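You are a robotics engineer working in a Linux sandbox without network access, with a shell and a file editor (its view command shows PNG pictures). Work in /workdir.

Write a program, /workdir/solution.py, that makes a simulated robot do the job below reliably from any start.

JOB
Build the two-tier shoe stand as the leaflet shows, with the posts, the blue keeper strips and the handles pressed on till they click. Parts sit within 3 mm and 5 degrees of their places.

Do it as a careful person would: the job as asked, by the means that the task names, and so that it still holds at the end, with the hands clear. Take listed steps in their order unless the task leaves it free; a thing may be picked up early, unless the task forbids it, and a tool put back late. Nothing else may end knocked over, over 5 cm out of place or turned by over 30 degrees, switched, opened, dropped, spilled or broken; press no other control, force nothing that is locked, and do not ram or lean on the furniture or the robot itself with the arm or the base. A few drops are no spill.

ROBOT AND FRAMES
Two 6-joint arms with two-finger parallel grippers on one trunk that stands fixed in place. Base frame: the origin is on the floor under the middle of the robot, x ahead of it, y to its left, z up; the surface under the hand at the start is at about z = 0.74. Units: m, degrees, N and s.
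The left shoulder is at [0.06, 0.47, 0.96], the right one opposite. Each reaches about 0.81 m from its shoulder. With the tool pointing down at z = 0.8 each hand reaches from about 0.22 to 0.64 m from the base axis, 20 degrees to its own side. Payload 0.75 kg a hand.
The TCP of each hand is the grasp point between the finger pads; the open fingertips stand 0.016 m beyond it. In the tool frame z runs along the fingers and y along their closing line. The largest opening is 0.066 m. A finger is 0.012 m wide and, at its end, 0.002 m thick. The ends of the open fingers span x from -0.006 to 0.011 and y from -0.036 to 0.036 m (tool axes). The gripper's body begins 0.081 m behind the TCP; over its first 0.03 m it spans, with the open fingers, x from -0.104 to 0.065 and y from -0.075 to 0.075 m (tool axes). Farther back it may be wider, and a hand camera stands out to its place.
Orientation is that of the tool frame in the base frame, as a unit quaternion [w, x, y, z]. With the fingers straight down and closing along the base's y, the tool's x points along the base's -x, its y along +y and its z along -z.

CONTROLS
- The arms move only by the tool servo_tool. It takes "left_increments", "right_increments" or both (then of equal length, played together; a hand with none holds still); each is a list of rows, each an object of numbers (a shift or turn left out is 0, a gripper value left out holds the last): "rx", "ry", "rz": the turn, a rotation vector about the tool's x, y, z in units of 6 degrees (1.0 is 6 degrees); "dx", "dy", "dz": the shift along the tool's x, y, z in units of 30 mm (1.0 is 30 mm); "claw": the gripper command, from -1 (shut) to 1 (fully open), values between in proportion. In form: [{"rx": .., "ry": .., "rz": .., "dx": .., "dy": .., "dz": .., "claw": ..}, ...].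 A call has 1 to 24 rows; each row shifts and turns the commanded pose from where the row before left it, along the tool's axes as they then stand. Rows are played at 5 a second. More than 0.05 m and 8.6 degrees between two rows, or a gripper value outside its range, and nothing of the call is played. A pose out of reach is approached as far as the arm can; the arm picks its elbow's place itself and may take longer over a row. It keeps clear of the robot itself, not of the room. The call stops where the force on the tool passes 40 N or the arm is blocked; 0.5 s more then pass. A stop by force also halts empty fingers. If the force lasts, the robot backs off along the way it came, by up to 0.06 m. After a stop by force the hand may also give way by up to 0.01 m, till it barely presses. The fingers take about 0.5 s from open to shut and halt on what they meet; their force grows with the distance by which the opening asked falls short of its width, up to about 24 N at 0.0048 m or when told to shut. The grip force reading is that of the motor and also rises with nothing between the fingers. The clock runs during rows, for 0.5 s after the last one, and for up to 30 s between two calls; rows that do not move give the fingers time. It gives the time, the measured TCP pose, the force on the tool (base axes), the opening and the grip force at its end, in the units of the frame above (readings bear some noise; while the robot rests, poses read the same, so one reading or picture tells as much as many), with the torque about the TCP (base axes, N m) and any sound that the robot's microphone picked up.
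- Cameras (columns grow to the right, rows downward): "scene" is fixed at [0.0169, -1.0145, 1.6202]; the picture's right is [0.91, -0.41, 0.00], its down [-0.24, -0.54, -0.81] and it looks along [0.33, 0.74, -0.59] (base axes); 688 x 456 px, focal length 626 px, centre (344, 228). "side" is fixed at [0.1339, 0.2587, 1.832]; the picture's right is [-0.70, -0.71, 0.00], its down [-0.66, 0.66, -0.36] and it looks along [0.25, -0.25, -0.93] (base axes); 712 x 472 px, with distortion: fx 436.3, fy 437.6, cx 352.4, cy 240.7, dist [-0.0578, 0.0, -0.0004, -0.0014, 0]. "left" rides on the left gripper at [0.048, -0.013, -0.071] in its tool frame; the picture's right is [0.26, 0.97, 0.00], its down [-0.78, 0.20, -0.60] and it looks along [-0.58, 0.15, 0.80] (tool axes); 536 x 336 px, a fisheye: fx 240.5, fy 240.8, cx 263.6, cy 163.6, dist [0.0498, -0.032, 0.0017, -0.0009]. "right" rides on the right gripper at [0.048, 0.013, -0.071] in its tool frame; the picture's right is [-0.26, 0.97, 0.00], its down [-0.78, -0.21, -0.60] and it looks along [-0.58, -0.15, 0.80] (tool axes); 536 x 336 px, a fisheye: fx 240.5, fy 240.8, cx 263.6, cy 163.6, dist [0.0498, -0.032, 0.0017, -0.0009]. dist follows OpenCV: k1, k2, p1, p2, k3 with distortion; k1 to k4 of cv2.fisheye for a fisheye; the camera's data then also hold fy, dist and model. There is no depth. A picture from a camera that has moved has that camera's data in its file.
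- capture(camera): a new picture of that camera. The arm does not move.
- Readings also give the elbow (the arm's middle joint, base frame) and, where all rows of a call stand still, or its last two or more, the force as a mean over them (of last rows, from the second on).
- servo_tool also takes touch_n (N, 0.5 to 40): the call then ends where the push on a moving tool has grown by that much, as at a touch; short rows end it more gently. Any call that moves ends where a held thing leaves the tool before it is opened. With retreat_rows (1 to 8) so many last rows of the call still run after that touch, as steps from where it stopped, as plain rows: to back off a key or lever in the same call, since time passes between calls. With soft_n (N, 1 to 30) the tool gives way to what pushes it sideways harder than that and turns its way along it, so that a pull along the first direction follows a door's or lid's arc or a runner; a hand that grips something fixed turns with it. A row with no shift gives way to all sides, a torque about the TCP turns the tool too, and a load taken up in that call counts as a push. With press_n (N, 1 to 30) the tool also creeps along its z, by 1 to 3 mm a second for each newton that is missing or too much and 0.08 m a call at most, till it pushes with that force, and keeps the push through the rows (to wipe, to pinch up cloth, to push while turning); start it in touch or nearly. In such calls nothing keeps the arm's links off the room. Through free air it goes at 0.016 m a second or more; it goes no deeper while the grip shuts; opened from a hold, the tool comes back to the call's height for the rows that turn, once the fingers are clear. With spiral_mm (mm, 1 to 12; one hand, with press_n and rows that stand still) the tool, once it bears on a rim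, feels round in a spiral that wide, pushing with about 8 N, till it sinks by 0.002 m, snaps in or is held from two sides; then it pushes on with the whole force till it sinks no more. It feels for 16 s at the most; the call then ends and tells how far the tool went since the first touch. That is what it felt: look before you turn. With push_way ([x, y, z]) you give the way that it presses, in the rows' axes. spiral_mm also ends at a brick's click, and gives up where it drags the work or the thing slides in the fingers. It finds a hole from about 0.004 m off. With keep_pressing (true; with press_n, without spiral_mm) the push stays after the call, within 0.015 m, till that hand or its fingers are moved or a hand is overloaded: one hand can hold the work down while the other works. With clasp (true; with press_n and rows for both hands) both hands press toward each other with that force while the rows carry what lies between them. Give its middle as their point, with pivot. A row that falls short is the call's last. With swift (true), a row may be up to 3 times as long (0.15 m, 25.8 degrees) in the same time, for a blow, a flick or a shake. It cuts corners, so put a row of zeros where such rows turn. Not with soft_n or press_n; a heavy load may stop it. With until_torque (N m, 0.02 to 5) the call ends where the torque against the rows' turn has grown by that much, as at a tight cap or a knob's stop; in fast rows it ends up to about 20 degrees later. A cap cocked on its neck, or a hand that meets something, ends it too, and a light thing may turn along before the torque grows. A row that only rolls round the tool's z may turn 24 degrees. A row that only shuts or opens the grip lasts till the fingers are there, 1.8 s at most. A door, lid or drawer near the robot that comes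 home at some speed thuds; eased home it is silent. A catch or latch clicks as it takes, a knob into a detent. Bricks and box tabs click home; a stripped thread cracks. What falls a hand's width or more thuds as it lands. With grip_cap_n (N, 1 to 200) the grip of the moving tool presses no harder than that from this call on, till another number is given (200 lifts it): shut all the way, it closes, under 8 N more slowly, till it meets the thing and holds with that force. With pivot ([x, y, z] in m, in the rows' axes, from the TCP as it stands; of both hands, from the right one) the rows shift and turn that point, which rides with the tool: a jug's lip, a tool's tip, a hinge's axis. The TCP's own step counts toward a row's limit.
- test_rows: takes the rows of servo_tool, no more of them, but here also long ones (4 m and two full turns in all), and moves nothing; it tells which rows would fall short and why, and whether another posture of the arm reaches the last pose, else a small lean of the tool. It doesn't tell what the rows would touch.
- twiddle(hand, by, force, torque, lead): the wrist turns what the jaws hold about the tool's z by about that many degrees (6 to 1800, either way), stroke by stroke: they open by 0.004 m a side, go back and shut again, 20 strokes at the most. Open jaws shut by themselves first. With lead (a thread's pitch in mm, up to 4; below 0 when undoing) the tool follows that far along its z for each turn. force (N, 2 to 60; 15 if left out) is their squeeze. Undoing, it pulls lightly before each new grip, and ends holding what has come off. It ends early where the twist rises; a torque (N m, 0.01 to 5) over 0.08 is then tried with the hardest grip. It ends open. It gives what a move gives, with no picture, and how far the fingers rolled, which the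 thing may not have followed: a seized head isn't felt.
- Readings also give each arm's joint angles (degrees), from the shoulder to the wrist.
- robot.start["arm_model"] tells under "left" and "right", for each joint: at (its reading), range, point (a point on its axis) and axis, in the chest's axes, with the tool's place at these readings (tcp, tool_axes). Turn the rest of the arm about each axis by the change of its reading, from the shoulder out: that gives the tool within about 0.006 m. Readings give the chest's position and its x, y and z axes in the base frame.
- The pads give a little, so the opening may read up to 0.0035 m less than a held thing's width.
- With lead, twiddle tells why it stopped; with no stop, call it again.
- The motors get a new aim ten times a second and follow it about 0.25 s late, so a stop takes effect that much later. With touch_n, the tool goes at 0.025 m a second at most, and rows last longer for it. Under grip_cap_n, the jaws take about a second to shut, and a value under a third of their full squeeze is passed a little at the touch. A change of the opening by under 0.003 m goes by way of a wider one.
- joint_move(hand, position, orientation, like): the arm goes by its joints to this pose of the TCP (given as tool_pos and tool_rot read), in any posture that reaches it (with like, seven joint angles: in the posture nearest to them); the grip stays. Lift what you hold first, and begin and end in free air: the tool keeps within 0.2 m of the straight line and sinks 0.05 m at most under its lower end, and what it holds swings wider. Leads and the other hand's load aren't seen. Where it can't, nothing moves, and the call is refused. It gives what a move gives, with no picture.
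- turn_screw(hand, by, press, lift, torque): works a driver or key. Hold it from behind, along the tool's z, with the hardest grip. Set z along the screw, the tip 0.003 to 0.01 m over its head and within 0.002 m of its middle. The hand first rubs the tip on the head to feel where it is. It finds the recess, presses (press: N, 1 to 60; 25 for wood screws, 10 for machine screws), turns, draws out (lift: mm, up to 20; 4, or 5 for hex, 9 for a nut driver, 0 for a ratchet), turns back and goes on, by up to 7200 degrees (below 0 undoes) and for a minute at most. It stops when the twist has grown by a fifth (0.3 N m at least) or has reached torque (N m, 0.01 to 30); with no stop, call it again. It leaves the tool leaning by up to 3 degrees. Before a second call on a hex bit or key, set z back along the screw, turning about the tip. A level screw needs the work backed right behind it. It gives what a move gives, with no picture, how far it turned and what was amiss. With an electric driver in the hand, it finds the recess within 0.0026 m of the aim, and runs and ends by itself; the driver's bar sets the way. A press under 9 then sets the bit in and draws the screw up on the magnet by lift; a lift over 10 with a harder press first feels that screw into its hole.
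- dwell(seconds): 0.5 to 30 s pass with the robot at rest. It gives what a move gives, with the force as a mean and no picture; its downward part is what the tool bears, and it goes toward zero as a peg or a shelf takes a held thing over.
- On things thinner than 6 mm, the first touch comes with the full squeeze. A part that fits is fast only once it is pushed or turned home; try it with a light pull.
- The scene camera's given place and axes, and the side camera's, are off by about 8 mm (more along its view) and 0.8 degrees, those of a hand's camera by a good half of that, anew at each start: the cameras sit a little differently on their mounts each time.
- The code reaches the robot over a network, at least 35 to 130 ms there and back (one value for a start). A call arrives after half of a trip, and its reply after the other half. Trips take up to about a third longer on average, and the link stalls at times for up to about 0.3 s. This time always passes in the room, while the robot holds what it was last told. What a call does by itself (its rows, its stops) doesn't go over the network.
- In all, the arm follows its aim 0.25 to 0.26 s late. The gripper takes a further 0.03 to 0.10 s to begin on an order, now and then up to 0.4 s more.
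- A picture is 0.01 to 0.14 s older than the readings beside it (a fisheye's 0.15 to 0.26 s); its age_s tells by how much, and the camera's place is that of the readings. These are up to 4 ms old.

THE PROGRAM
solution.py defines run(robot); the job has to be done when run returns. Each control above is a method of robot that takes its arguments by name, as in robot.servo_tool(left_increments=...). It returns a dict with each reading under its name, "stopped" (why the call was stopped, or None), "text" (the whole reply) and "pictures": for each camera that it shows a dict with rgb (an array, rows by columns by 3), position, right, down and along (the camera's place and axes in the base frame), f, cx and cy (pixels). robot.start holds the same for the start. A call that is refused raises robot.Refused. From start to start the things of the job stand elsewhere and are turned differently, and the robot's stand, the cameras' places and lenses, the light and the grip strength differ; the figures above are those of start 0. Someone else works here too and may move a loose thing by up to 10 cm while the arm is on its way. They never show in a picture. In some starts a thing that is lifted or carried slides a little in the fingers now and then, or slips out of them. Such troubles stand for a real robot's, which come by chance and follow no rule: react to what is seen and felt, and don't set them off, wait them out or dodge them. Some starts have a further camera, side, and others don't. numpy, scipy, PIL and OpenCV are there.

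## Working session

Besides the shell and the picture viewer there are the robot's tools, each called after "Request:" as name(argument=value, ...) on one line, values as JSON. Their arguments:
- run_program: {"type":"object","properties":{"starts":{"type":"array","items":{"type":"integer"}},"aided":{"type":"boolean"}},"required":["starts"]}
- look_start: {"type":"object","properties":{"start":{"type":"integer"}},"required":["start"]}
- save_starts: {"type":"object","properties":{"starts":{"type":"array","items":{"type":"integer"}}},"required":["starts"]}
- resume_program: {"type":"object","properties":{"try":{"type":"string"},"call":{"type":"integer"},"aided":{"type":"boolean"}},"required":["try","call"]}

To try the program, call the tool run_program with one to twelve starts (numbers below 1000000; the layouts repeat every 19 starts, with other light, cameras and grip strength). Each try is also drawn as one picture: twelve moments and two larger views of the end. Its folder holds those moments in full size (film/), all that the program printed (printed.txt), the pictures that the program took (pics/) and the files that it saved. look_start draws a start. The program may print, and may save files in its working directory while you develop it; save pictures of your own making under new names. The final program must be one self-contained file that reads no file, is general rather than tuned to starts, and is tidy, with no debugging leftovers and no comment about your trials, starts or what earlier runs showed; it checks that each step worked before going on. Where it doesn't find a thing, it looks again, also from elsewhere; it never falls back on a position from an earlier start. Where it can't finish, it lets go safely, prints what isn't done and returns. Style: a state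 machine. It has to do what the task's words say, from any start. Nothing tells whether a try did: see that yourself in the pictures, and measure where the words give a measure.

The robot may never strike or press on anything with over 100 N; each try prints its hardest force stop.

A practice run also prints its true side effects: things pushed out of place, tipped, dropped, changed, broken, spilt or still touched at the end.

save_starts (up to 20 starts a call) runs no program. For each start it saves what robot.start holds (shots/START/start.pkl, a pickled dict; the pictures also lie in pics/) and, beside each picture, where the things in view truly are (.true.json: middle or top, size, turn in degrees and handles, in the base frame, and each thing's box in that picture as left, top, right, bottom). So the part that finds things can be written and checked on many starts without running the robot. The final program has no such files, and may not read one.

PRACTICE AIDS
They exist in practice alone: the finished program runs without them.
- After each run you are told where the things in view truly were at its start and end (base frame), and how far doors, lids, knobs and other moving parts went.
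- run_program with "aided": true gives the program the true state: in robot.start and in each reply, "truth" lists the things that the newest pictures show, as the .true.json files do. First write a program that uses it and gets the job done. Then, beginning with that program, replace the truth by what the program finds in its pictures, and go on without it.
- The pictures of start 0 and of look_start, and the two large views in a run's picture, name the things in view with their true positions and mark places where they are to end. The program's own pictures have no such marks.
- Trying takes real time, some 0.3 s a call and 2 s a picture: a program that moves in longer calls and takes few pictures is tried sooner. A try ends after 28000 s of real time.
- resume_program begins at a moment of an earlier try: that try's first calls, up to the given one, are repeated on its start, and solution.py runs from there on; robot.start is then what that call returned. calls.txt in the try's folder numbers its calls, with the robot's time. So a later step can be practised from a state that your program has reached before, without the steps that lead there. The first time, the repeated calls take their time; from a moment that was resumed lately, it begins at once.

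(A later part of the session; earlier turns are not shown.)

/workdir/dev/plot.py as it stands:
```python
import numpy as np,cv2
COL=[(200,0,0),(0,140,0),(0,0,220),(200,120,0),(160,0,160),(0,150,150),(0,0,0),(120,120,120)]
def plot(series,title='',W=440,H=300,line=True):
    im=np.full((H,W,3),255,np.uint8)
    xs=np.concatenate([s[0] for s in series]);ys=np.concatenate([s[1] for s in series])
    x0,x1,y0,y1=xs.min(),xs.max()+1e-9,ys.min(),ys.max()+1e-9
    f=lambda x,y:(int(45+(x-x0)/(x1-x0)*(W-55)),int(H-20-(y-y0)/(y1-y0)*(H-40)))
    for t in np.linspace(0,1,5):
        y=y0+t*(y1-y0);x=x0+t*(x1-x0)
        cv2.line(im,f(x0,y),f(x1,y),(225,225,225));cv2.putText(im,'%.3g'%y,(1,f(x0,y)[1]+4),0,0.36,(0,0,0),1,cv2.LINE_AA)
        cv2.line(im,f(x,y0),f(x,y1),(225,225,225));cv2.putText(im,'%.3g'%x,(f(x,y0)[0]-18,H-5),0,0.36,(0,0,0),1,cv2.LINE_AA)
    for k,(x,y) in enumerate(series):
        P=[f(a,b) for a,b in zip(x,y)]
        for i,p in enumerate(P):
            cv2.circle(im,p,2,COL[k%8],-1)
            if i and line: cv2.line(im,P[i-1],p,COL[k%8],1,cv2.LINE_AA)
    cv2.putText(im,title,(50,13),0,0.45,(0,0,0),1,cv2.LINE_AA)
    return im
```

View /workdir/v/m.png

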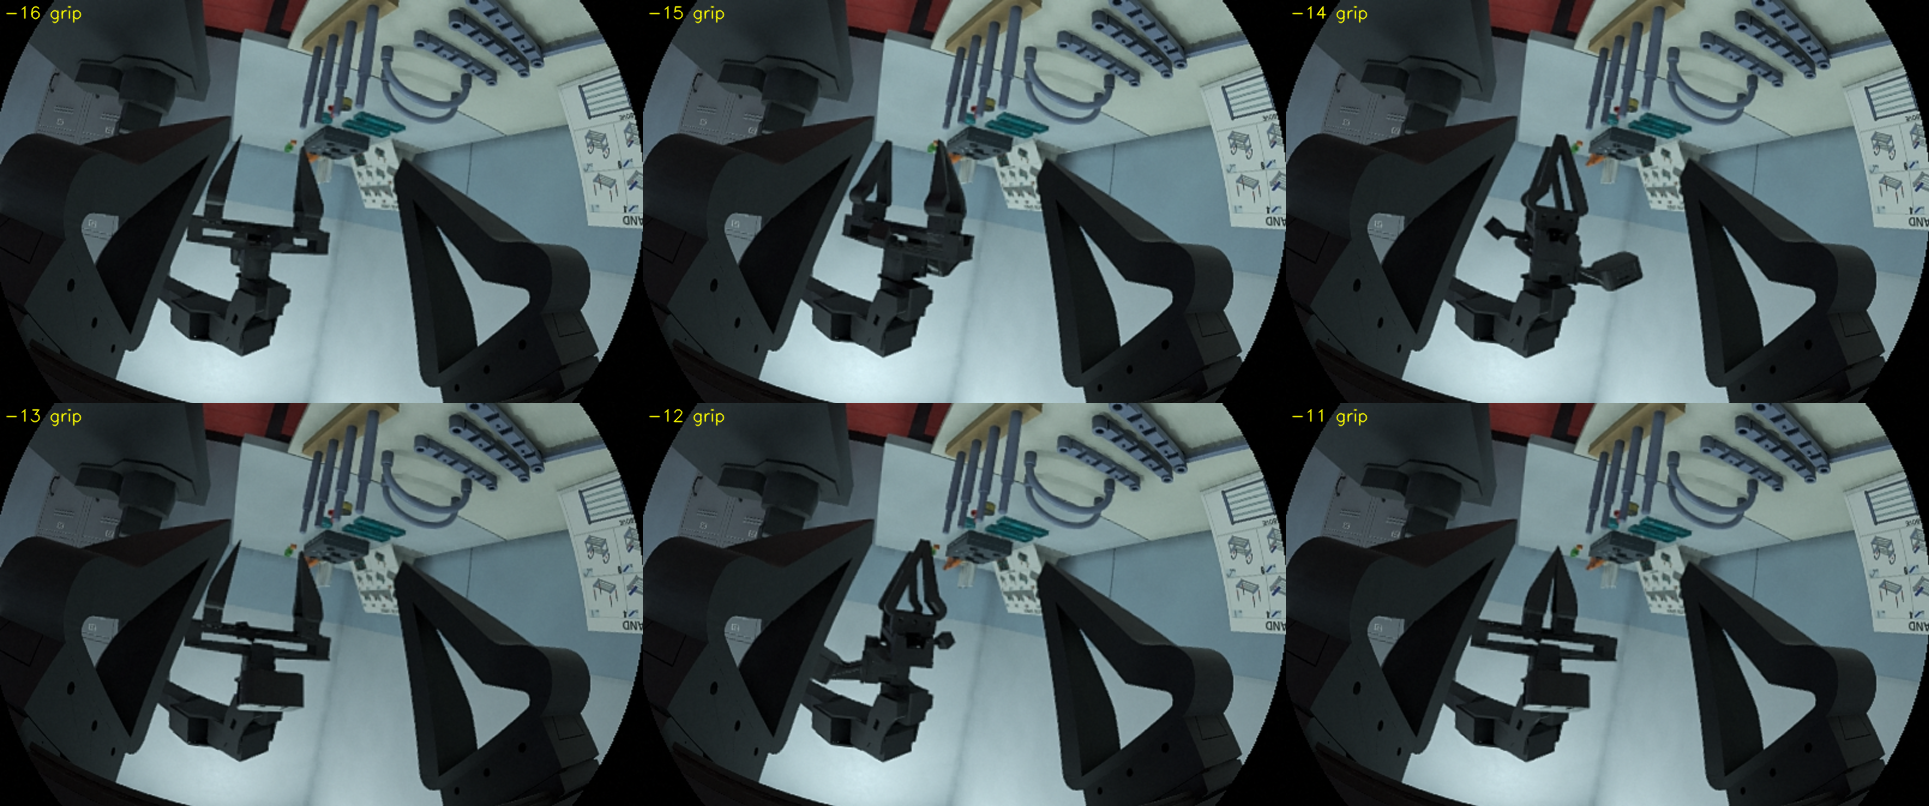

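```bash
cd /workdir; ls; ls src dev runs; wc -l src/* dev/*; ls runs/005_start2 2>/dev/null
```

```text
dev
pics
runs
shots
solution.py
src
start0
v
dev:
basic.py
dimfit.py
env.py
kin.py
mont.py
plot.py
pshapes.py

runs:
002_start0
003_start0
004_start0
004_start1
004_start10
004_start13
005_start10
005_start13
005_start2

src:
a_geom.py
b_shapes.py
c_vision.py
d_kin.py
   81 src/a_geom.py
   98 src/b_shapes.py
  246 src/c_vision.py
   62 src/d_kin.py
   40 dev/basic.py
   30 dev/dimfit.py
   16 dev/env.py
   38 dev/kin.py
   13 dev/mont.py
   18 dev/plot.py
   26 dev/pshapes.py
  668 total
pics
printed.txt
solution.py
```

```bash
cd /workdir; cat src/a_geom.py src/b_shapes.py src/d_kin.py
```

```text
"""Builds the two-tier shoe stand with two arms and their hand cameras."""
import itertools

import cv2
import numpy as np
from scipy.spatial.transform import Rotation

TABLE = 0.74
X, Y, Z = np.eye(3)
MM = 0.001
DEG = np.pi / 180


# ------------------------------------------------------------------ geometry

def turn(vector):
    """Rotation matrix of a rotation vector."""
    return cv2.Rodrigues(np.asarray(vector, float))[0]


def turn_vector(rot):
    return Rotation.from_matrix(rot).as_rotvec()


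def pose(position=(0, 0, 0), rot=None):
    result = np.eye(4)
    result[:3, 3] = position
    if rot is not None:
        result[:3, :3] = rot
    return result


def flat_pose(x, y, yaw, z=TABLE):
    return pose((x, y, z), turn(Z * yaw))


def yaw_of(T):
    return np.arctan2(T[1, 0], T[0, 0])


def inverse(T):
    return pose(-T[:3, :3].T @ T[:3, 3], T[:3, :3].T)


def apply(T, points):
    return np.asarray(points) @ T[:3, :3].T + T[:3, 3]


def shifted(T, shift):
    return pose(T[:3, 3] + shift, T[:3, :3])


def nudged(T, step):
    """T shifted by step[:3] and turned about its own origin by step[3:]."""
    return pose(T[:3, 3] + step[:3], turn(step[3:]) @ T[:3, :3])


def difference(A, B):
    """The step that nudges B onto A."""
    return np.r_[A[:3, 3] - B[:3, 3], turn_vector(A[:3, :3] @ B[:3, :3].T)]


def norm(v):
    return np.sqrt(np.sum(np.square(v), axis=-1))


def unit(v):
    return v / np.maximum(norm(v), 1e-12)[..., None]


def skew(v):
    return np.array([[0, -v[2], v[1]], [v[2], 0, -v[0]], [-v[1], v[0], 0]])


def spaced(a, b, step):
    """Points about one step apart between a and b, the ends left out."""
    a, b = np.asarray(a, float), np.asarray(b, float)
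    count = max(1, int(round(norm(b - a) / step)))
    return a + np.outer((np.arange(count) + 0.5) / count, b - a)


# ------------------------------------------------------------- part drawings

class Shape:
    """A solid made of boxes and cylinders, with the edges that a camera sees of it."""

    def __init__(self, name, colour, boxes=(), cylinders=(), tube=None, holes=(), step=2.5 * MM):
        self.name, self.colour, self.step = name, colour, step
        self.boxes = np.array([np.sort(box, axis=0) for box in boxes], float).reshape(-1, 2, 3)
        rounds = list(cylinders)
        if tube is not None:
            rounds += [(a, b, tube[1]) for a, b in zip(tube[0], tube[0][1:])]
        self.starts = np.array([c[0] for c in rounds], float).reshape(-1, 3)
        self.ends = np.array([c[1] for c in rounds], float).reshape(-1, 3)
        self.radii = np.array([c[2] for c in rounds], float)
        self.lengths = norm(self.ends - self.starts)
        self.axes = unit(self.ends - self.starts)
        self.edges = self._sharp_edges(len(cylinders), holes)
        spine = [np.r_[p, axis, r] for a, b, axis, r in zip(self.starts, self.ends, self.axes, self.radii)
                 for p in spaced(a, b, step)]
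        self.spine = np.array(spine).reshape(-1, 7)

    def contains(self, points):
        points = points[:, None]
        in_box = ((points > self.boxes[:, 0]) & (points < self.boxes[:, 1])).all(2).any(1)
        along = ((points - self.starts) * self.axes).sum(2)
        across = norm(points - self.starts - along[..., None] * self.axes)
        return in_box | ((along > 0) & (along < self.lengths) & (across < self.radii)).any(1)

    def _ring(self, axis, radius):
        u = unit(np.cross(axis, X if abs(axis[0]) < 0.9 else Y))
        angles = np.linspace(0, 2 * np.pi, max(12, int(3 * np.pi * radius / self.step)), endpoint=False)
        return np.outer(np.cos(angles), u) + np.outer(np.sin(angles), np.cross(axis, u))

    def _sharp_edges(self, capped, holes):
        """Rows of a point, the normals of the two faces that meet there, and a flag for a hole's rim."""
        rows = []
        for box in self.boxes:
            for axis, s, t in itertools.product(range(3), (0, 1), (0, 1)):
                i, j = (axis + 1) % 3, (axis + 2) % 3
                a, b = box.copy()
                a[i] = b[i] = box[s, i]
                a[j] = b[j] = box[t, j]
                faces = np.r_[np.eye(3)[i] * (2 * s - 1), np.eye(3)[j] * (2 * t - 1)]
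                rows += [np.r_[p, faces, 0] for p in spaced(a, b, self.step)]
        for k in range(capped):
            for centre, sign in ((self.starts[k], -1), (self.ends[k], 1)):
                rows += [np.r_[centre + out * self.radii[k], self.axes[k] * sign, out, 0]
                         for out in self._ring(self.axes[k], self.radii[k])]
        rows = np.array(rows)
        aside = (rows[:, 3:6] - rows[:, 6:9]) * 0.2 * MM
        rows = list(rows[~self.contains(rows[:, :3] + aside) & ~self.contains(rows[:, :3] - aside)])
        for centre, axis, radius in holes:
            rows += [np.r_[centre + out * radius, axis, -out, 1] for out in self._ring(axis, radius)]
        return np.array(rows)

    def outline(self, eye):
        """Edge points that face the eye, their tangents, their outward ways and their kinds."""
        point, first, second, hole = np.split(self.edges, (3, 6, 9), axis=1)
        sight = unit(eye - point)
        front = np.c_[(first * sight).sum(1), (second * sight).sum(1)]
        hole = hole[:, 0] > 0
        kind = np.where(hole, HOLE, np.where(front.min(1) <= 0, CONTOUR, CREASE))
        keep = np.where(hole, front[:, 0] > 0.3, np.where(kind == CONTOUR, front.max(1) > 0, front.min(1) > 0.2))
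        centre, axis, radius = np.split(self.spine, (3, 6), axis=1)
        away = eye - centre
        away -= (away * axis).sum(1, keepdims=True) * axis
        cosine = np.minimum(radius / np.maximum(norm(away), 1e-9)[:, None], 1)
        side = np.cross(axis, unit(away)) * np.sqrt(1 - cosine ** 2)
        out = np.vstack([unit(away) * cosine + side, unit(away) * cosine - side])
        return (np.vstack([point[keep], np.tile(centre, (2, 1)) + out * np.tile(radius, (2, 1))]),
                np.vstack([np.cross(first, second)[keep], axis, axis]),
                np.vstack([unit(first + second)[keep], out]),
                np.r_[kind[keep], np.full(len(out), CONTOUR)])

    def depth(self, eye, rays):
        """How far each ray from the eye runs before it meets the solid."""
        result = np.full(len(rays), np.inf)
        with np.errstate(divide="ignore", invalid="ignore"):
            if len(self.boxes):
                enter, leave = 0.0, np.inf
                for k in range(3):
                    a, b = ((self.boxes[:, s, k] - eye[k]) / rays[:, k, None] for s in (0, 1))
                    enter, leave = np.maximum(enter, np.minimum(a, b)), np.minimum(leave, np.maximum(a, b))
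                result = np.where(enter < leave, enter, np.inf).min(1)
            if len(self.radii):
                height = ((eye - self.starts) * self.axes).sum(1)
                offset = eye - self.starts - height[:, None] * self.axes
                slope = rays @ self.axes.T
                a, b = 1 - slope ** 2, rays @ offset.T
                root = np.sqrt(b * b - a * (norm(offset) ** 2 - self.radii ** 2))
                low, high = -height / slope, (self.lengths - height) / slope
                enter = np.maximum(np.maximum((-b - root) / a, np.minimum(low, high)), 0)
                leave = np.minimum((-b + root) / a, np.maximum(low, high))
                result = np.minimum(result, np.where(enter < leave, enter, np.inf).min(1))
        return result


CONTOUR, CREASE, HOLE = range(3)
# ---------------------------------------------------------------- kinematics

UPPER_ARM, FOREARM, HAND = 0.30585, 0.3, 0.1998
ELBOW_CRANK = 11.227 * DEG
JOINT_LOW = np.array([-110, -60, 31, -115, 15, -168]) * DEG
JOINT_HIGH = np.array([110, 67, 160, 115, 122, 168]) * DEG


def spin(axis, angles):
    """Rotations about one coordinate axis by an array of angles."""
    i, j = (axis + 1) % 3, (axis + 2) % 3
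    rot = np.zeros(np.shape(angles) + (3, 3))
    rot[..., axis, axis] = 1
    rot[..., i, i] = rot[..., j, j] = np.cos(angles)
    rot[..., j, i] = np.sin(angles)
    rot[..., i, j] = -rot[..., j, i]
    return rot


def forward(shoulder, q):
    """Tool poses and elbow places for joint angles; all rolls count anticlockwise."""
    heading = spin(2, q[..., 0])
    elbow = shoulder + UPPER_ARM * (heading @ spin(1, q[..., 1] + ELBOW_CRANK))[..., 2]
    forearm = heading @ spin(1, q[..., 1] + q[..., 2])
    T = np.zeros(q.shape[:-1] + (4, 4))
    T[..., :3, :3] = forearm @ spin(2, q[..., 3]) @ spin(1, q[..., 4]) @ spin(2, q[..., 5])
    T[..., :3, 3] = elbow + FOREARM * forearm[..., 2] + HAND * T[..., :3, 2]
    T[..., 3, 3] = 1
    return T, elbow


def backward(shoulder, T):
    """Joint angles for tool poses; a pose out of reach gives a stretched arm."""
    wrist = T[..., :3, 3] - HAND * T[..., :3, 2] - shoulder
    span = np.clip(norm(wrist), 0.05, UPPER_ARM + FOREARM - 1e-6)
    heading = np.arctan2(wrist[..., 1], wrist[..., 0])
    bend = np.arccos((span ** 2 - UPPER_ARM ** 2 - FOREARM ** 2) / (2 * UPPER_ARM * FOREARM))
    lean = np.arctan2(norm(wrist[..., :2]), wrist[..., 2])
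    lean = lean - np.arccos((span ** 2 + UPPER_ARM ** 2 - FOREARM ** 2) / (2 * UPPER_ARM * span))
    rest = np.swapaxes(spin(2, heading) @ spin(1, lean + bend), -1, -2) @ T[..., :3, :3]
    return np.stack([heading, lean - ELBOW_CRANK, bend + ELBOW_CRANK,
                     np.arctan2(rest[..., 1, 2], rest[..., 0, 2]), np.arccos(np.clip(rest[..., 2, 2], -1, 1)),
                     np.arctan2(rest[..., 2, 1], -rest[..., 2, 0])], axis=-1)


def within_range(q):
    return ((q > JOINT_LOW) & (q < JOINT_HIGH)).all(-1)


def jacobian(q):
    """The tool's nudge for each radian of each joint."""
    T = forward(0 * X, q + np.vstack([np.zeros(6), np.eye(6) * 1e-6]))[0]
    rate = (T[1:] - T[0]) / 1e-6
    swirl = rate[:, :3, :3] @ T[0, :3, :3].T
    return np.c_[rate[:, :3, 3], swirl[:, 2, 1], swirl[:, 0, 2], swirl[:, 1, 0]].T


def tool_axes(heading, lean, roll=0.0):
    """The tool pointing down, leant out toward a heading and rolled about itself."""
    return spin(2, heading) @ spin(1, np.pi - lean) @ spin(2, roll)
```

```bash
cd /workdir; cat src/c_vision.py; cat dev/env.py dev/pshapes.py dev/dimfit.py dev/mont.py
```

```text
# -------------------------------------------------------------------- vision

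BLUENESS = {"wood": -0.5, "table": 0.0, "steel": 0.19, "grey": 0.36, "blue": 1.15}
COLOURS = list(BLUENESS)


class Part:
    """A thing of known shape at an estimated pose T."""

    def __init__(self, shape, T):
        self.shape, self.T = shape, T


def ramp(value, start, end):
    return np.clip((value - start) / (end - start), 0, 1)


def sample(image, pixels, outside=0.0):
    """Bilinear samples of an image at an array of (column, row) places."""
    flat = np.asarray(pixels, np.float32).reshape(-1, 2)
    padded = np.zeros((len(flat) // 1024 + 1, 1024, 2), np.float32)
    padded.reshape(-1, 2)[:len(flat)] = flat
    values = cv2.remap(image, padded, None, cv2.INTER_LINEAR, borderValue=(outside,) * 3)
    return values.reshape(-1, *image.shape[2:])[:len(flat)].reshape(pixels.shape[:-1] + image.shape[2:])


class View:
    """A picture with its lens, its estimated camera pose T and its colour maps."""

    def __init__(self, picture, table_colour=None):
        self.focal = np.array([picture["f"], picture.get("fy", picture["f"])])
        self.centre = np.array([picture["cx"], picture["cy"]]) + CENTRE_SHIFT
        self.fisheye = picture.get("model") == "fisheye"
        self.dist = np.r_[picture.get("dist", ()), np.zeros(5)]
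        axes = np.array([picture["right"], picture["down"], picture["along"]]).T
        self.T = pose(picture["position"], Rotation.from_matrix(axes).as_matrix())
        self.raw = np.asarray(picture["rgb"], np.float32)
        self.table_colour = self._commonest_colour() if table_colour is None else table_colour
        self.rgb = self.raw / self.table_colour.astype(np.float32)
        soft = cv2.GaussianBlur(self.rgb, (0, 0), 0.8) + 0.02
        self.light = soft.mean(2)
        self.blueness = np.log(2 * soft[..., 2] / (soft[..., 0] + soft[..., 1]))
        self.redness = np.log(soft[..., 0] / soft[..., 1])
        self.black = self._black_things()
        self.usable = 1 - cv2.dilate(self.black, np.ones((3, 3), np.uint8)).astype(np.float32)

    def _commonest_colour(self):
        """The colour of the work table: the least blue of the large pale areas."""
        pixels = cv2.blur(self.raw, (5, 5))[::4, ::4].reshape(-1, 3) + 1
        blueness = np.log(2 * pixels[:, 2] / (pixels[:, 0] + pixels[:, 1]))
        pale = (abs(np.log(pixels[:, 0] / pixels[:, 1])) < 0.22) & (abs(blueness) < 0.3)
        pale &= pixels[:, 1] > 0.6 * np.percentile(pixels[:, 1], 90)
        grid = np.arange(-0.3, 0.3, 0.005)
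        counts = (abs(blueness[pale] - grid[:, None]) < 0.015).sum(1)
        first = np.argmax(counts > 0.3 * counts.max())
        peak = grid[first + np.argmax(counts[first:first + 7])]
        return np.median(pixels[pale & (abs(blueness - peak) < 0.02)], axis=0)

    def _black_things(self):
        """Mask of the grippers and the lens's rim."""
        dark = (self.light < 0.2) | ((self.light < 0.36) & (self.blueness < 0.23) & (self.blueness > -0.2))
        dark = cv2.morphologyEx(dark.astype(np.uint8), cv2.MORPH_OPEN, np.ones((3, 3), np.uint8))
        _, labels, stats, _ = cv2.connectedComponentsWithStats(dark)
        large = stats[:, cv2.CC_STAT_AREA] > 600
        large[0] = False
        return cv2.morphologyEx(large[labels].astype(np.uint8), cv2.MORPH_CLOSE, np.ones((5, 5), np.uint8))

    def likeness(self, colour):
        """How much each pixel looks like a material, from 0 to 1."""
        b, r = self.blueness, self.redness
        if colour == "blue":
            return ramp(b, 0.55, 0.75)
        if colour == "wood":
            return ramp(b, -0.2, -0.32) * ramp(r, 0.55, 0.45)
        if colour == "steel":
            return ramp(b, 0.05, 0.12) * ramp(b, 0.36, 0.28) * ramp(r + 0.3 * b, 0.0, -0.025)
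        return ramp(b, 0.14, 0.26) * ramp(b, 0.7, 0.55) * ramp(r + 0.3 * b, -0.07, -0.035)

    def project(self, points, T=None):
        T = self.T if T is None else T
        local = (points - T[:3, 3]) @ T[:3, :3]
        k = self.dist
        if self.fisheye:
            radius = np.maximum(norm(local[..., :2]), 1e-9)
            angle = np.minimum(np.arctan2(radius, local[..., 2]), 1.45)
            s = angle * angle
            scale = angle * (1 + s * (k[0] + s * (k[1] + s * (k[2] + s * k[3])))) / radius
        else:
            depth = np.maximum(local[..., 2], 0.01)
            s = np.minimum((norm(local[..., :2]) / depth) ** 2, 2)
            scale = (1 + s * (k[0] + s * k[1])) / depth
        return local[..., :2] * scale[..., None] * self.focal + self.centre

    def first_hits(self, points, parts):
        """Along the sight lines to the points: distance and colour of the first part met."""
        eye = self.T[:3, 3]
        rays = unit(points - eye)
        depth, colour = np.full(len(rays), np.inf), np.full(len(rays), COLOURS.index("table"))
        for part in parts:
            hit = part.shape.depth(apply(inverse(part.T), eye), rays @ part.T[:3, :3])
            colour[hit < depth] = COLOURS.index(part.shape.colour)
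            depth = np.minimum(depth, hit)
        return depth, colour


class Edges:
    """The edges of one part that one view should show, and where the picture has them."""

    def __init__(self, view, part, scene):
        self.view, self.part = view, part
        eye = view.T[:3, 3]
        point, tangent, out, kind = part.shape.outline(apply(inverse(part.T), eye))
        keep = sample(view.usable, view.project(apply(part.T, point))) > 0.5
        point, tangent, out, kind = point[keep], tangent[keep], out[keep], kind[keep]
        beside = apply(part.T, point + out * 0.5 * MM)
        depth, behind = view.first_hits(beside, scene)
        keep = depth > norm(beside - eye) - 1 * MM
        self.point, self.tangent, self.out, self.kind = point[keep], tangent[keep], out[keep], kind[keep]
        contrast = BLUENESS[part.shape.colour] - np.array(list(BLUENESS.values()))[behind[keep]]
        self.polarity = np.where(self.kind == CONTOUR, np.sign(contrast), 0)

    def search(self, reach):
        """Looks across each edge, up to reach pixels either way, for the step that belongs to it."""
        view, T = self.view, self.part.T
        here = view.project(apply(T, self.point))
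        along = unit(view.project(apply(T, self.point + self.tangent * 0.1 * MM)) - here)
        across = along[:, ::-1] * (1, -1)
        outward = view.project(apply(T, self.point + self.out * 0.1 * MM)) - here
        self.across = across * np.where((across * outward).sum(1) < 0, -1, 1)[:, None]
        offsets = np.arange(-reach - 3, reach + 4)
        line = here[:, None] + offsets[:, None] * self.across[:, None]
        rgb = sum(sample(view.rgb, line + k * along[:, None]) for k in (-1.2, 0, 1.2)) / 3
        clear = sample(view.usable, line) > 0.9
        clear = clear[:, :-6] & clear[:, 3:-3] & clear[:, 6:]
        own = BLUENESS[self.part.shape.colour]
        inside = sample(view.blueness, line)[:, 1:-5]
        matches = abs(inside - own) < 0.08 + 0.3 * abs(own)
        if matches[:, reach].sum() > 10:
            own = np.median(inside[:, reach][matches[:, reach]])
        tinted = (self.polarity != 0)[:, None]
        tint = (rgb[..., 0] + rgb[..., 1]) / 2 - np.exp(-own) * rgb[..., 2]
        signal = np.where(tinted, tint * self.polarity[:, None] / abs(1 - np.exp(-own)), 2 * rgb.mean(2))
        slope = (2 * (signal[:, 3:-1] - signal[:, 1:-3]) + signal[:, 4:] - signal[:, :-4]) / 3
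        slope = np.where(tinted, slope, abs(slope))
        left, middle, right = slope[:, :-2], slope[:, 1:-1], slope[:, 2:]
        valid = (middle >= left) & (middle > right) & (middle > 0.12) & clear
        valid &= np.where(tinted, matches, reach <= 4)
        score = np.where(valid, np.minimum(middle, 0.5) * np.exp(-0.7 * (offsets[3:-3] / reach) ** 2), 0)
        rows, best = np.arange(len(here)), score.argmax(1)
        a, b, c = left[rows, best], middle[rows, best], right[rows, best]
        shift = best - reach + np.clip(0.5 * (c - a) / np.maximum(2 * b - a - c, 1e-6), -0.5, 0.5)
        self.found = score[rows, best] > 0
        self.expected = clear[:, reach] & tinted[:, 0]
        self.seen = here + shift[:, None] * self.across
        self.trust = self.found * np.minimum(b / 0.4, 1) ** 2 * np.where(tinted[:, 0] | (self.kind == HOLE), 1, 0.4)

    def misses(self):
        return ((self.view.project(apply(self.part.T, self.point)) - self.seen) * self.across).sum(1)

    def linearised(self):
        """The misses in pixels, and their derivatives by a nudge of the part and of the camera."""
        world = apply(self.part.T, self.point)
        pixels = self.view.project(world + np.vstack([0 * X, np.eye(3) * 1e-5])[:, None])
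        slope = ((pixels[1:] - pixels[0]) * self.across).sum(2).T / 1e-5
        by_part, by_view = (np.c_[slope, np.cross(world - body.T[:3, 3], slope)] for body in (self.part, self.view))
        return ((pixels[0] - self.seen) * self.across).sum(1), by_part, -by_view


class Prior:
    """The belief that a body keeps its present pose, in the room or on a carrier."""

    def __init__(self, body, spread, carrier=None, axes=None):
        self.body, self.carrier = body, carrier
        self.rest = body.T if carrier is None else inverse(carrier.T) @ body.T
        spread = np.asarray(spread, float)
        self.weight = np.linalg.inv(spread) if spread.ndim == 2 else np.diag(spread ** -2)
        if axes is not None:
            change = np.kron(np.eye(2), axes[:3, :3].T) @ lever(axes[:3, 3] - body.T[:3, 3])
            self.weight = change.T @ self.weight @ change


def lever(arm):
    """Turns a nudge about one origin into the same motion about the origin moved by arm."""
    result = np.eye(6)
    result[:3, 3:] = -skew(arm)
    return result


class Fit:
    """Adjusts the poses that have priors until the parts' edges lie on those of the pictures."""

    def __init__(self, pairs, priors, scene, reaches):
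        self.bodies = list(dict.fromkeys(prior.body for prior in priors))
        self.priors = priors
        scene = list(dict.fromkeys([part for _, part in pairs] + list(scene)))
        for reach in reaches:
            self.edges = [Edges(view, part, scene) for view, part in pairs]
            self.edges = [edges for edges in self.edges if len(edges.point)]
            for edges in self.edges:
                edges.search(reach)
            for width in (0.6, 0.35, 0.25):
                self._improve(max(0.5, reach * width))

    def _slot(self, body):
        start = 6 * self.bodies.index(body)
        return slice(start, start + 6)

    def _improve(self, width):
        size = 6 * len(self.bodies)
        normal, gradient = np.zeros((size, size)), np.zeros(size)
        for edges in self.edges:
            miss, by_part, by_view = edges.linearised()
            weight = edges.trust / (1 + (miss / width) ** 2) ** 2 / (2 * width) ** 2
            terms = [(self._slot(body), slope) for body, slope in ((edges.part, by_part), (edges.view, by_view))
                     if body in self.bodies]
            for row, a in terms:
                gradient[row] += a.T @ (weight * miss)
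                for column, b in terms:
                    normal[row, column] += (a.T * weight) @ b
        self.evidence = normal.copy()
        for prior in self.priors:
            slope = np.zeros((6, size))
            slope[:, self._slot(prior.body)] = np.eye(6)
            rest = prior.rest if prior.carrier is None else prior.carrier.T @ prior.rest
            if prior.carrier in self.bodies:
                slope[:, self._slot(prior.carrier)] = -lever(rest[:3, 3] - prior.carrier.T[:3, 3])
            normal += slope.T @ prior.weight @ slope
            gradient += slope.T @ prior.weight @ difference(prior.body.T, rest)
        self.covariance = np.linalg.inv(normal)
        step = -self.covariance @ gradient
        for body in self.bodies:
            body.T = nudged(body.T, step[self._slot(body)])

    def support(self, part=None, view=None):
        """How many contour points the pictures confirm, and their share of those in sight."""
        good = total = 0
        for edges in self.edges:
            if part in (None, edges.part) and view in (None, edges.view):
                good += np.sum(edges.expected & edges.found & (abs(edges.misses()) < 1))
                total += np.sum(edges.expected)
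        return int(good), float(good / max(total, 1))

    def spread(self, body):
        return self.covariance[self._slot(body), self._slot(body)]


import sys,pickle,time,json,glob,os
sys.path.insert(0,'/workdir/dev')
from mont import mont
from plot import plot
CENTRE_SHIFT=0
for f in ('src/a_geom.py','src/b_shapes.py','src/c_vision.py','dev/pshapes.py'): exec(compile(open('/workdir/'+f).read(),f,'exec'))
np.set_printoptions(linewidth=200,suppress=True,precision=3)
def overlay(view,edges,scale=2):
    im=cv2.resize(np.clip(view.raw*1.3,0,255).astype(np.uint8),None,fx=scale,fy=scale,interpolation=cv2.INTER_CUBIC)
    for e in edges:
        if e.view is not view: continue
        P=(view.project(apply(e.part.T,e.point))+.5)*scale-.5;m=e.misses()
        for p,f,mm,pol in zip(P,e.found,m,e.polarity):
            c=((0,255,0) if pol else (0,255,255)) if f and abs(mm)<1 else ((255,0,0) if pol else (255,150,0))
            cv2.circle(im,(int(round(p[0]*16)),int(round(p[1]*16))),12,c,-1,cv2.LINE_AA,4)
    return im
D=dict(sx=90,sy=155,ring_r=12,ring_h=24,bar_w=11,bar_h=22,bar_lo=0,wall=8,floor=11,notch=5.75,n1=18,n2=54,pin_x=36,pin_y=0,pin_r=2.5,pin_h=28,bar_end=80,lift=10,
       fring_lo=5,fring_h=34,fbar_lo=10,rail_x=90,rail_w=5,rail_lo=10,rail_hi=20,foot_r=11,
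       st_l=70,st_w=11,st_h=8,st_hole=3.2,st_hx=36,
       post_r=9,sp_r=6,post_a=18,post_b=142,post_h=183.6,
       h_r=9,h_sock=24,h_sr=12,h_z0=24,h_b=66,h_a=90,rod_r=5,rod_l=162)
D.update(ring_r=11.6,bar_w=12,bar_h=21,wall=8,floor=10,notch=5.7,pin_r=2.7,pin_h=28,lift=10,fring_h=36.5,ring_h=26.5,fring_lo=10,fbar_lo=11,bar_lo=1,rail_w=5.6,rail_lo=12.4,rail_hi=22,bar_end=82)
def make(D):
    d=type('d',(),{k:v*MM for k,v in D.items()})
    def side(y0,z0,s,lo):
        B=[[(-d.bar_end,y0-d.bar_w,lo),(d.bar_end,y0+d.bar_w,z0+d.floor)],[(-d.bar_end,y0+s*d.wall,z0+d.floor),(d.bar_end,y0+s*d.bar_w,z0+d.bar_h)]]
        e=[-d.bar_end]+[n+k*d.notch for n in (-d.n2,-d.n1,d.n1,d.n2) for k in (-1,1)]+[d.bar_end]
        B+=[[(a,y0-s*d.bar_w,z0+d.floor),(b,y0+s*d.wall,z0+d.bar_h)] for a,b in zip(e[::2],e[1::2])]
        C=[((k*d.pin_x,y0+s*d.pin_y,z0+d.bar_h),(k*d.pin_x,y0+s*d.pin_y,z0+d.pin_h),d.pin_r) for k in (-1,1)]
        return B,C
    S={}
    B,C=side(0,0,1,d.bar_lo)
    S['bar']=Shape('bar','grey',B,C+[((k*d.sx,0,0),(k*d.sx,0,d.ring_h),d.ring_r) for k in (-1,1)])
    B1,C1=side(d.sy,d.lift,1,d.fbar_lo);B2,C2=side(-d.sy,d.lift,-1,d.fbar_lo)
    rails=[[(k*d.rail_x-d.rail_w,-d.sy,d.rail_lo),(k*d.rail_x+d.rail_w,d.sy,d.rail_hi)] for k in (-1,1)]
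    S['frame']=Shape('frame','grey',B1+B2+rails,C1+C2+[((k*d.sx,l*d.sy,d.fring_lo),(k*d.sx,l*d.sy,d.fring_h),d.ring_r) for k in (-1,1) for l in (-1,1)],step=3*MM)
    S['strip']=Shape('strip','blue',[[(-d.st_l,-d.st_w,0),(d.st_l,d.st_w,d.st_h)]],holes=[(np.array([k*d.st_hx,0,d.st_h]),Z,d.st_hole) for k in (-1,1)])
    S['post']=Shape('post','grey',cylinders=[(Z*0,Z*d.post_a,d.sp_r),(Z*d.post_a,Z*d.post_b,d.post_r),(Z*d.post_b,Z*d.post_h,d.sp_r)])
    t=np.linspace(0,np.pi,25)
    S['handle']=Shape('handle','grey',cylinders=[((k*d.sx,0,0),(k*d.sx,0,d.h_sock),d.h_sr) for k in (-1,1)],tube=(np.c_[d.h_a*np.cos(t),0*t,d.h_z0+d.h_b*np.sin(t)],d.h_r))
    S['rod']=Shape('rod','steel',cylinders=[(-X*d.rod_l,X*d.rod_l,d.rod_r)],step=3*MM)
    return S
from scipy.spatial import cKDTree
def dimstep(D,keys,fits,sig=2.0,width=0.6):
    """one Gauss-Newton step on the dimensions, poses marginalised"""
    S0=make(D);SS=[make({**D,k:D[k]+1e-3}) for k in keys]
    n=len(keys);N=np.eye(n)/sig**2;G=np.zeros(n)
    for f in fits:
        m=6*len(f.bodies);B=np.zeros((m,n));C=np.zeros((n,n));g=np.zeros(n)
        f._improve(width);f._improve(width)
        for e in f.edges:
            miss,bp,bv=e.linearised();w=e.trust/(1+(miss/width)**2)**2/(2*width)**2
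            eye=apply(inverse(e.part.T),e.eye);nm=e.part.shape.name
            eye=e.eye_local
            J=np.zeros((len(miss),n))
            key=np.c_[e.point,e.out*1e-4]
            for j,S in enumerate(SS):
                a,b=S[nm],S0[nm]
                if a.edges.shape==b.edges.shape and a.spine.shape==b.spine.shape and np.array_equal(a.edges,b.edges) and np.array_equal(a.spine,b.spine): continue
                o=S[nm].outline(eye);d,i=cKDTree(np.c_[o[0],o[2]*1e-4]).query(key)
                dp=(o[0][i]-e.point)/1e-3;dp[d>5e-6]=0
                J[:,j]=(bp[:,:3]*(dp@e.part.T[:3,:3].T)).sum(1)
            for body,sl in ((e.part,bp),(e.view,bv)):
                if body in f.bodies: B[f._slot(body)]+=(sl.T*w)@J
            C+=(J.T*w)@J;g+=J.T@(w*miss)
        N+=C-B.T@f.covariance@B;G+=g
    st=-np.linalg.solve(N,G);sd=np.sqrt(np.diag(np.linalg.inv(N)))
    return {**D,**{k:D[k]+np.clip(s,-2,2) for k,s in zip(keys,st)}},dict(zip(keys,sd))
_oi=Edges.__init__
def _ni(self,view,part,scene):
    self.eye=view.T[:3,3].copy();self.eye_local=apply(inverse(part.T),self.eye);_oi(self,view,part,scene)
Edges.__init__=_ni
import cv2,numpy as np,pickle,sys
def mont(ims,cols=3,labels=None,out='/workdir/v/m.png',scale=1):
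    ims=[cv2.resize(i,None,fx=scale,fy=scale,interpolation=cv2.INTER_CUBIC) if scale!=1 else i.copy() for i in ims]
    H=max(i.shape[0] for i in ims);W=max(i.shape[1] for i in ims)
    ims=[np.ascontiguousarray(np.pad(i,((0,H-i.shape[0]),(0,W-i.shape[1]),(0,0)))) for i in ims]
    if labels:
        for i,l in zip(ims,labels): cv2.putText(i,str(l),(4,18),0,0.55,(255,255,0),1,cv2.LINE_AA)
    while len(ims)%cols: ims.append(np.zeros_like(ims[0]))
    cv2.imwrite(out,np.vstack([np.hstack(ims[i:i+cols]) for i in range(0,len(ims),cols)])[:,:,::-1])
if __name__=='__main__':
    LOG=pickle.load(open(sys.argv[1]+'/log.pkl','rb'))[0]
    idx=eval(sys.argv[2])
    mont([list(LOG[i][2]['pictures'].values())[0]['rgb'] for i in idx],int(sys.argv[3]),[f'{i} {LOG[i][0]}' for i in idx],scale=float(sys.argv[4]) if len(sys.argv)>4 else 1)
```

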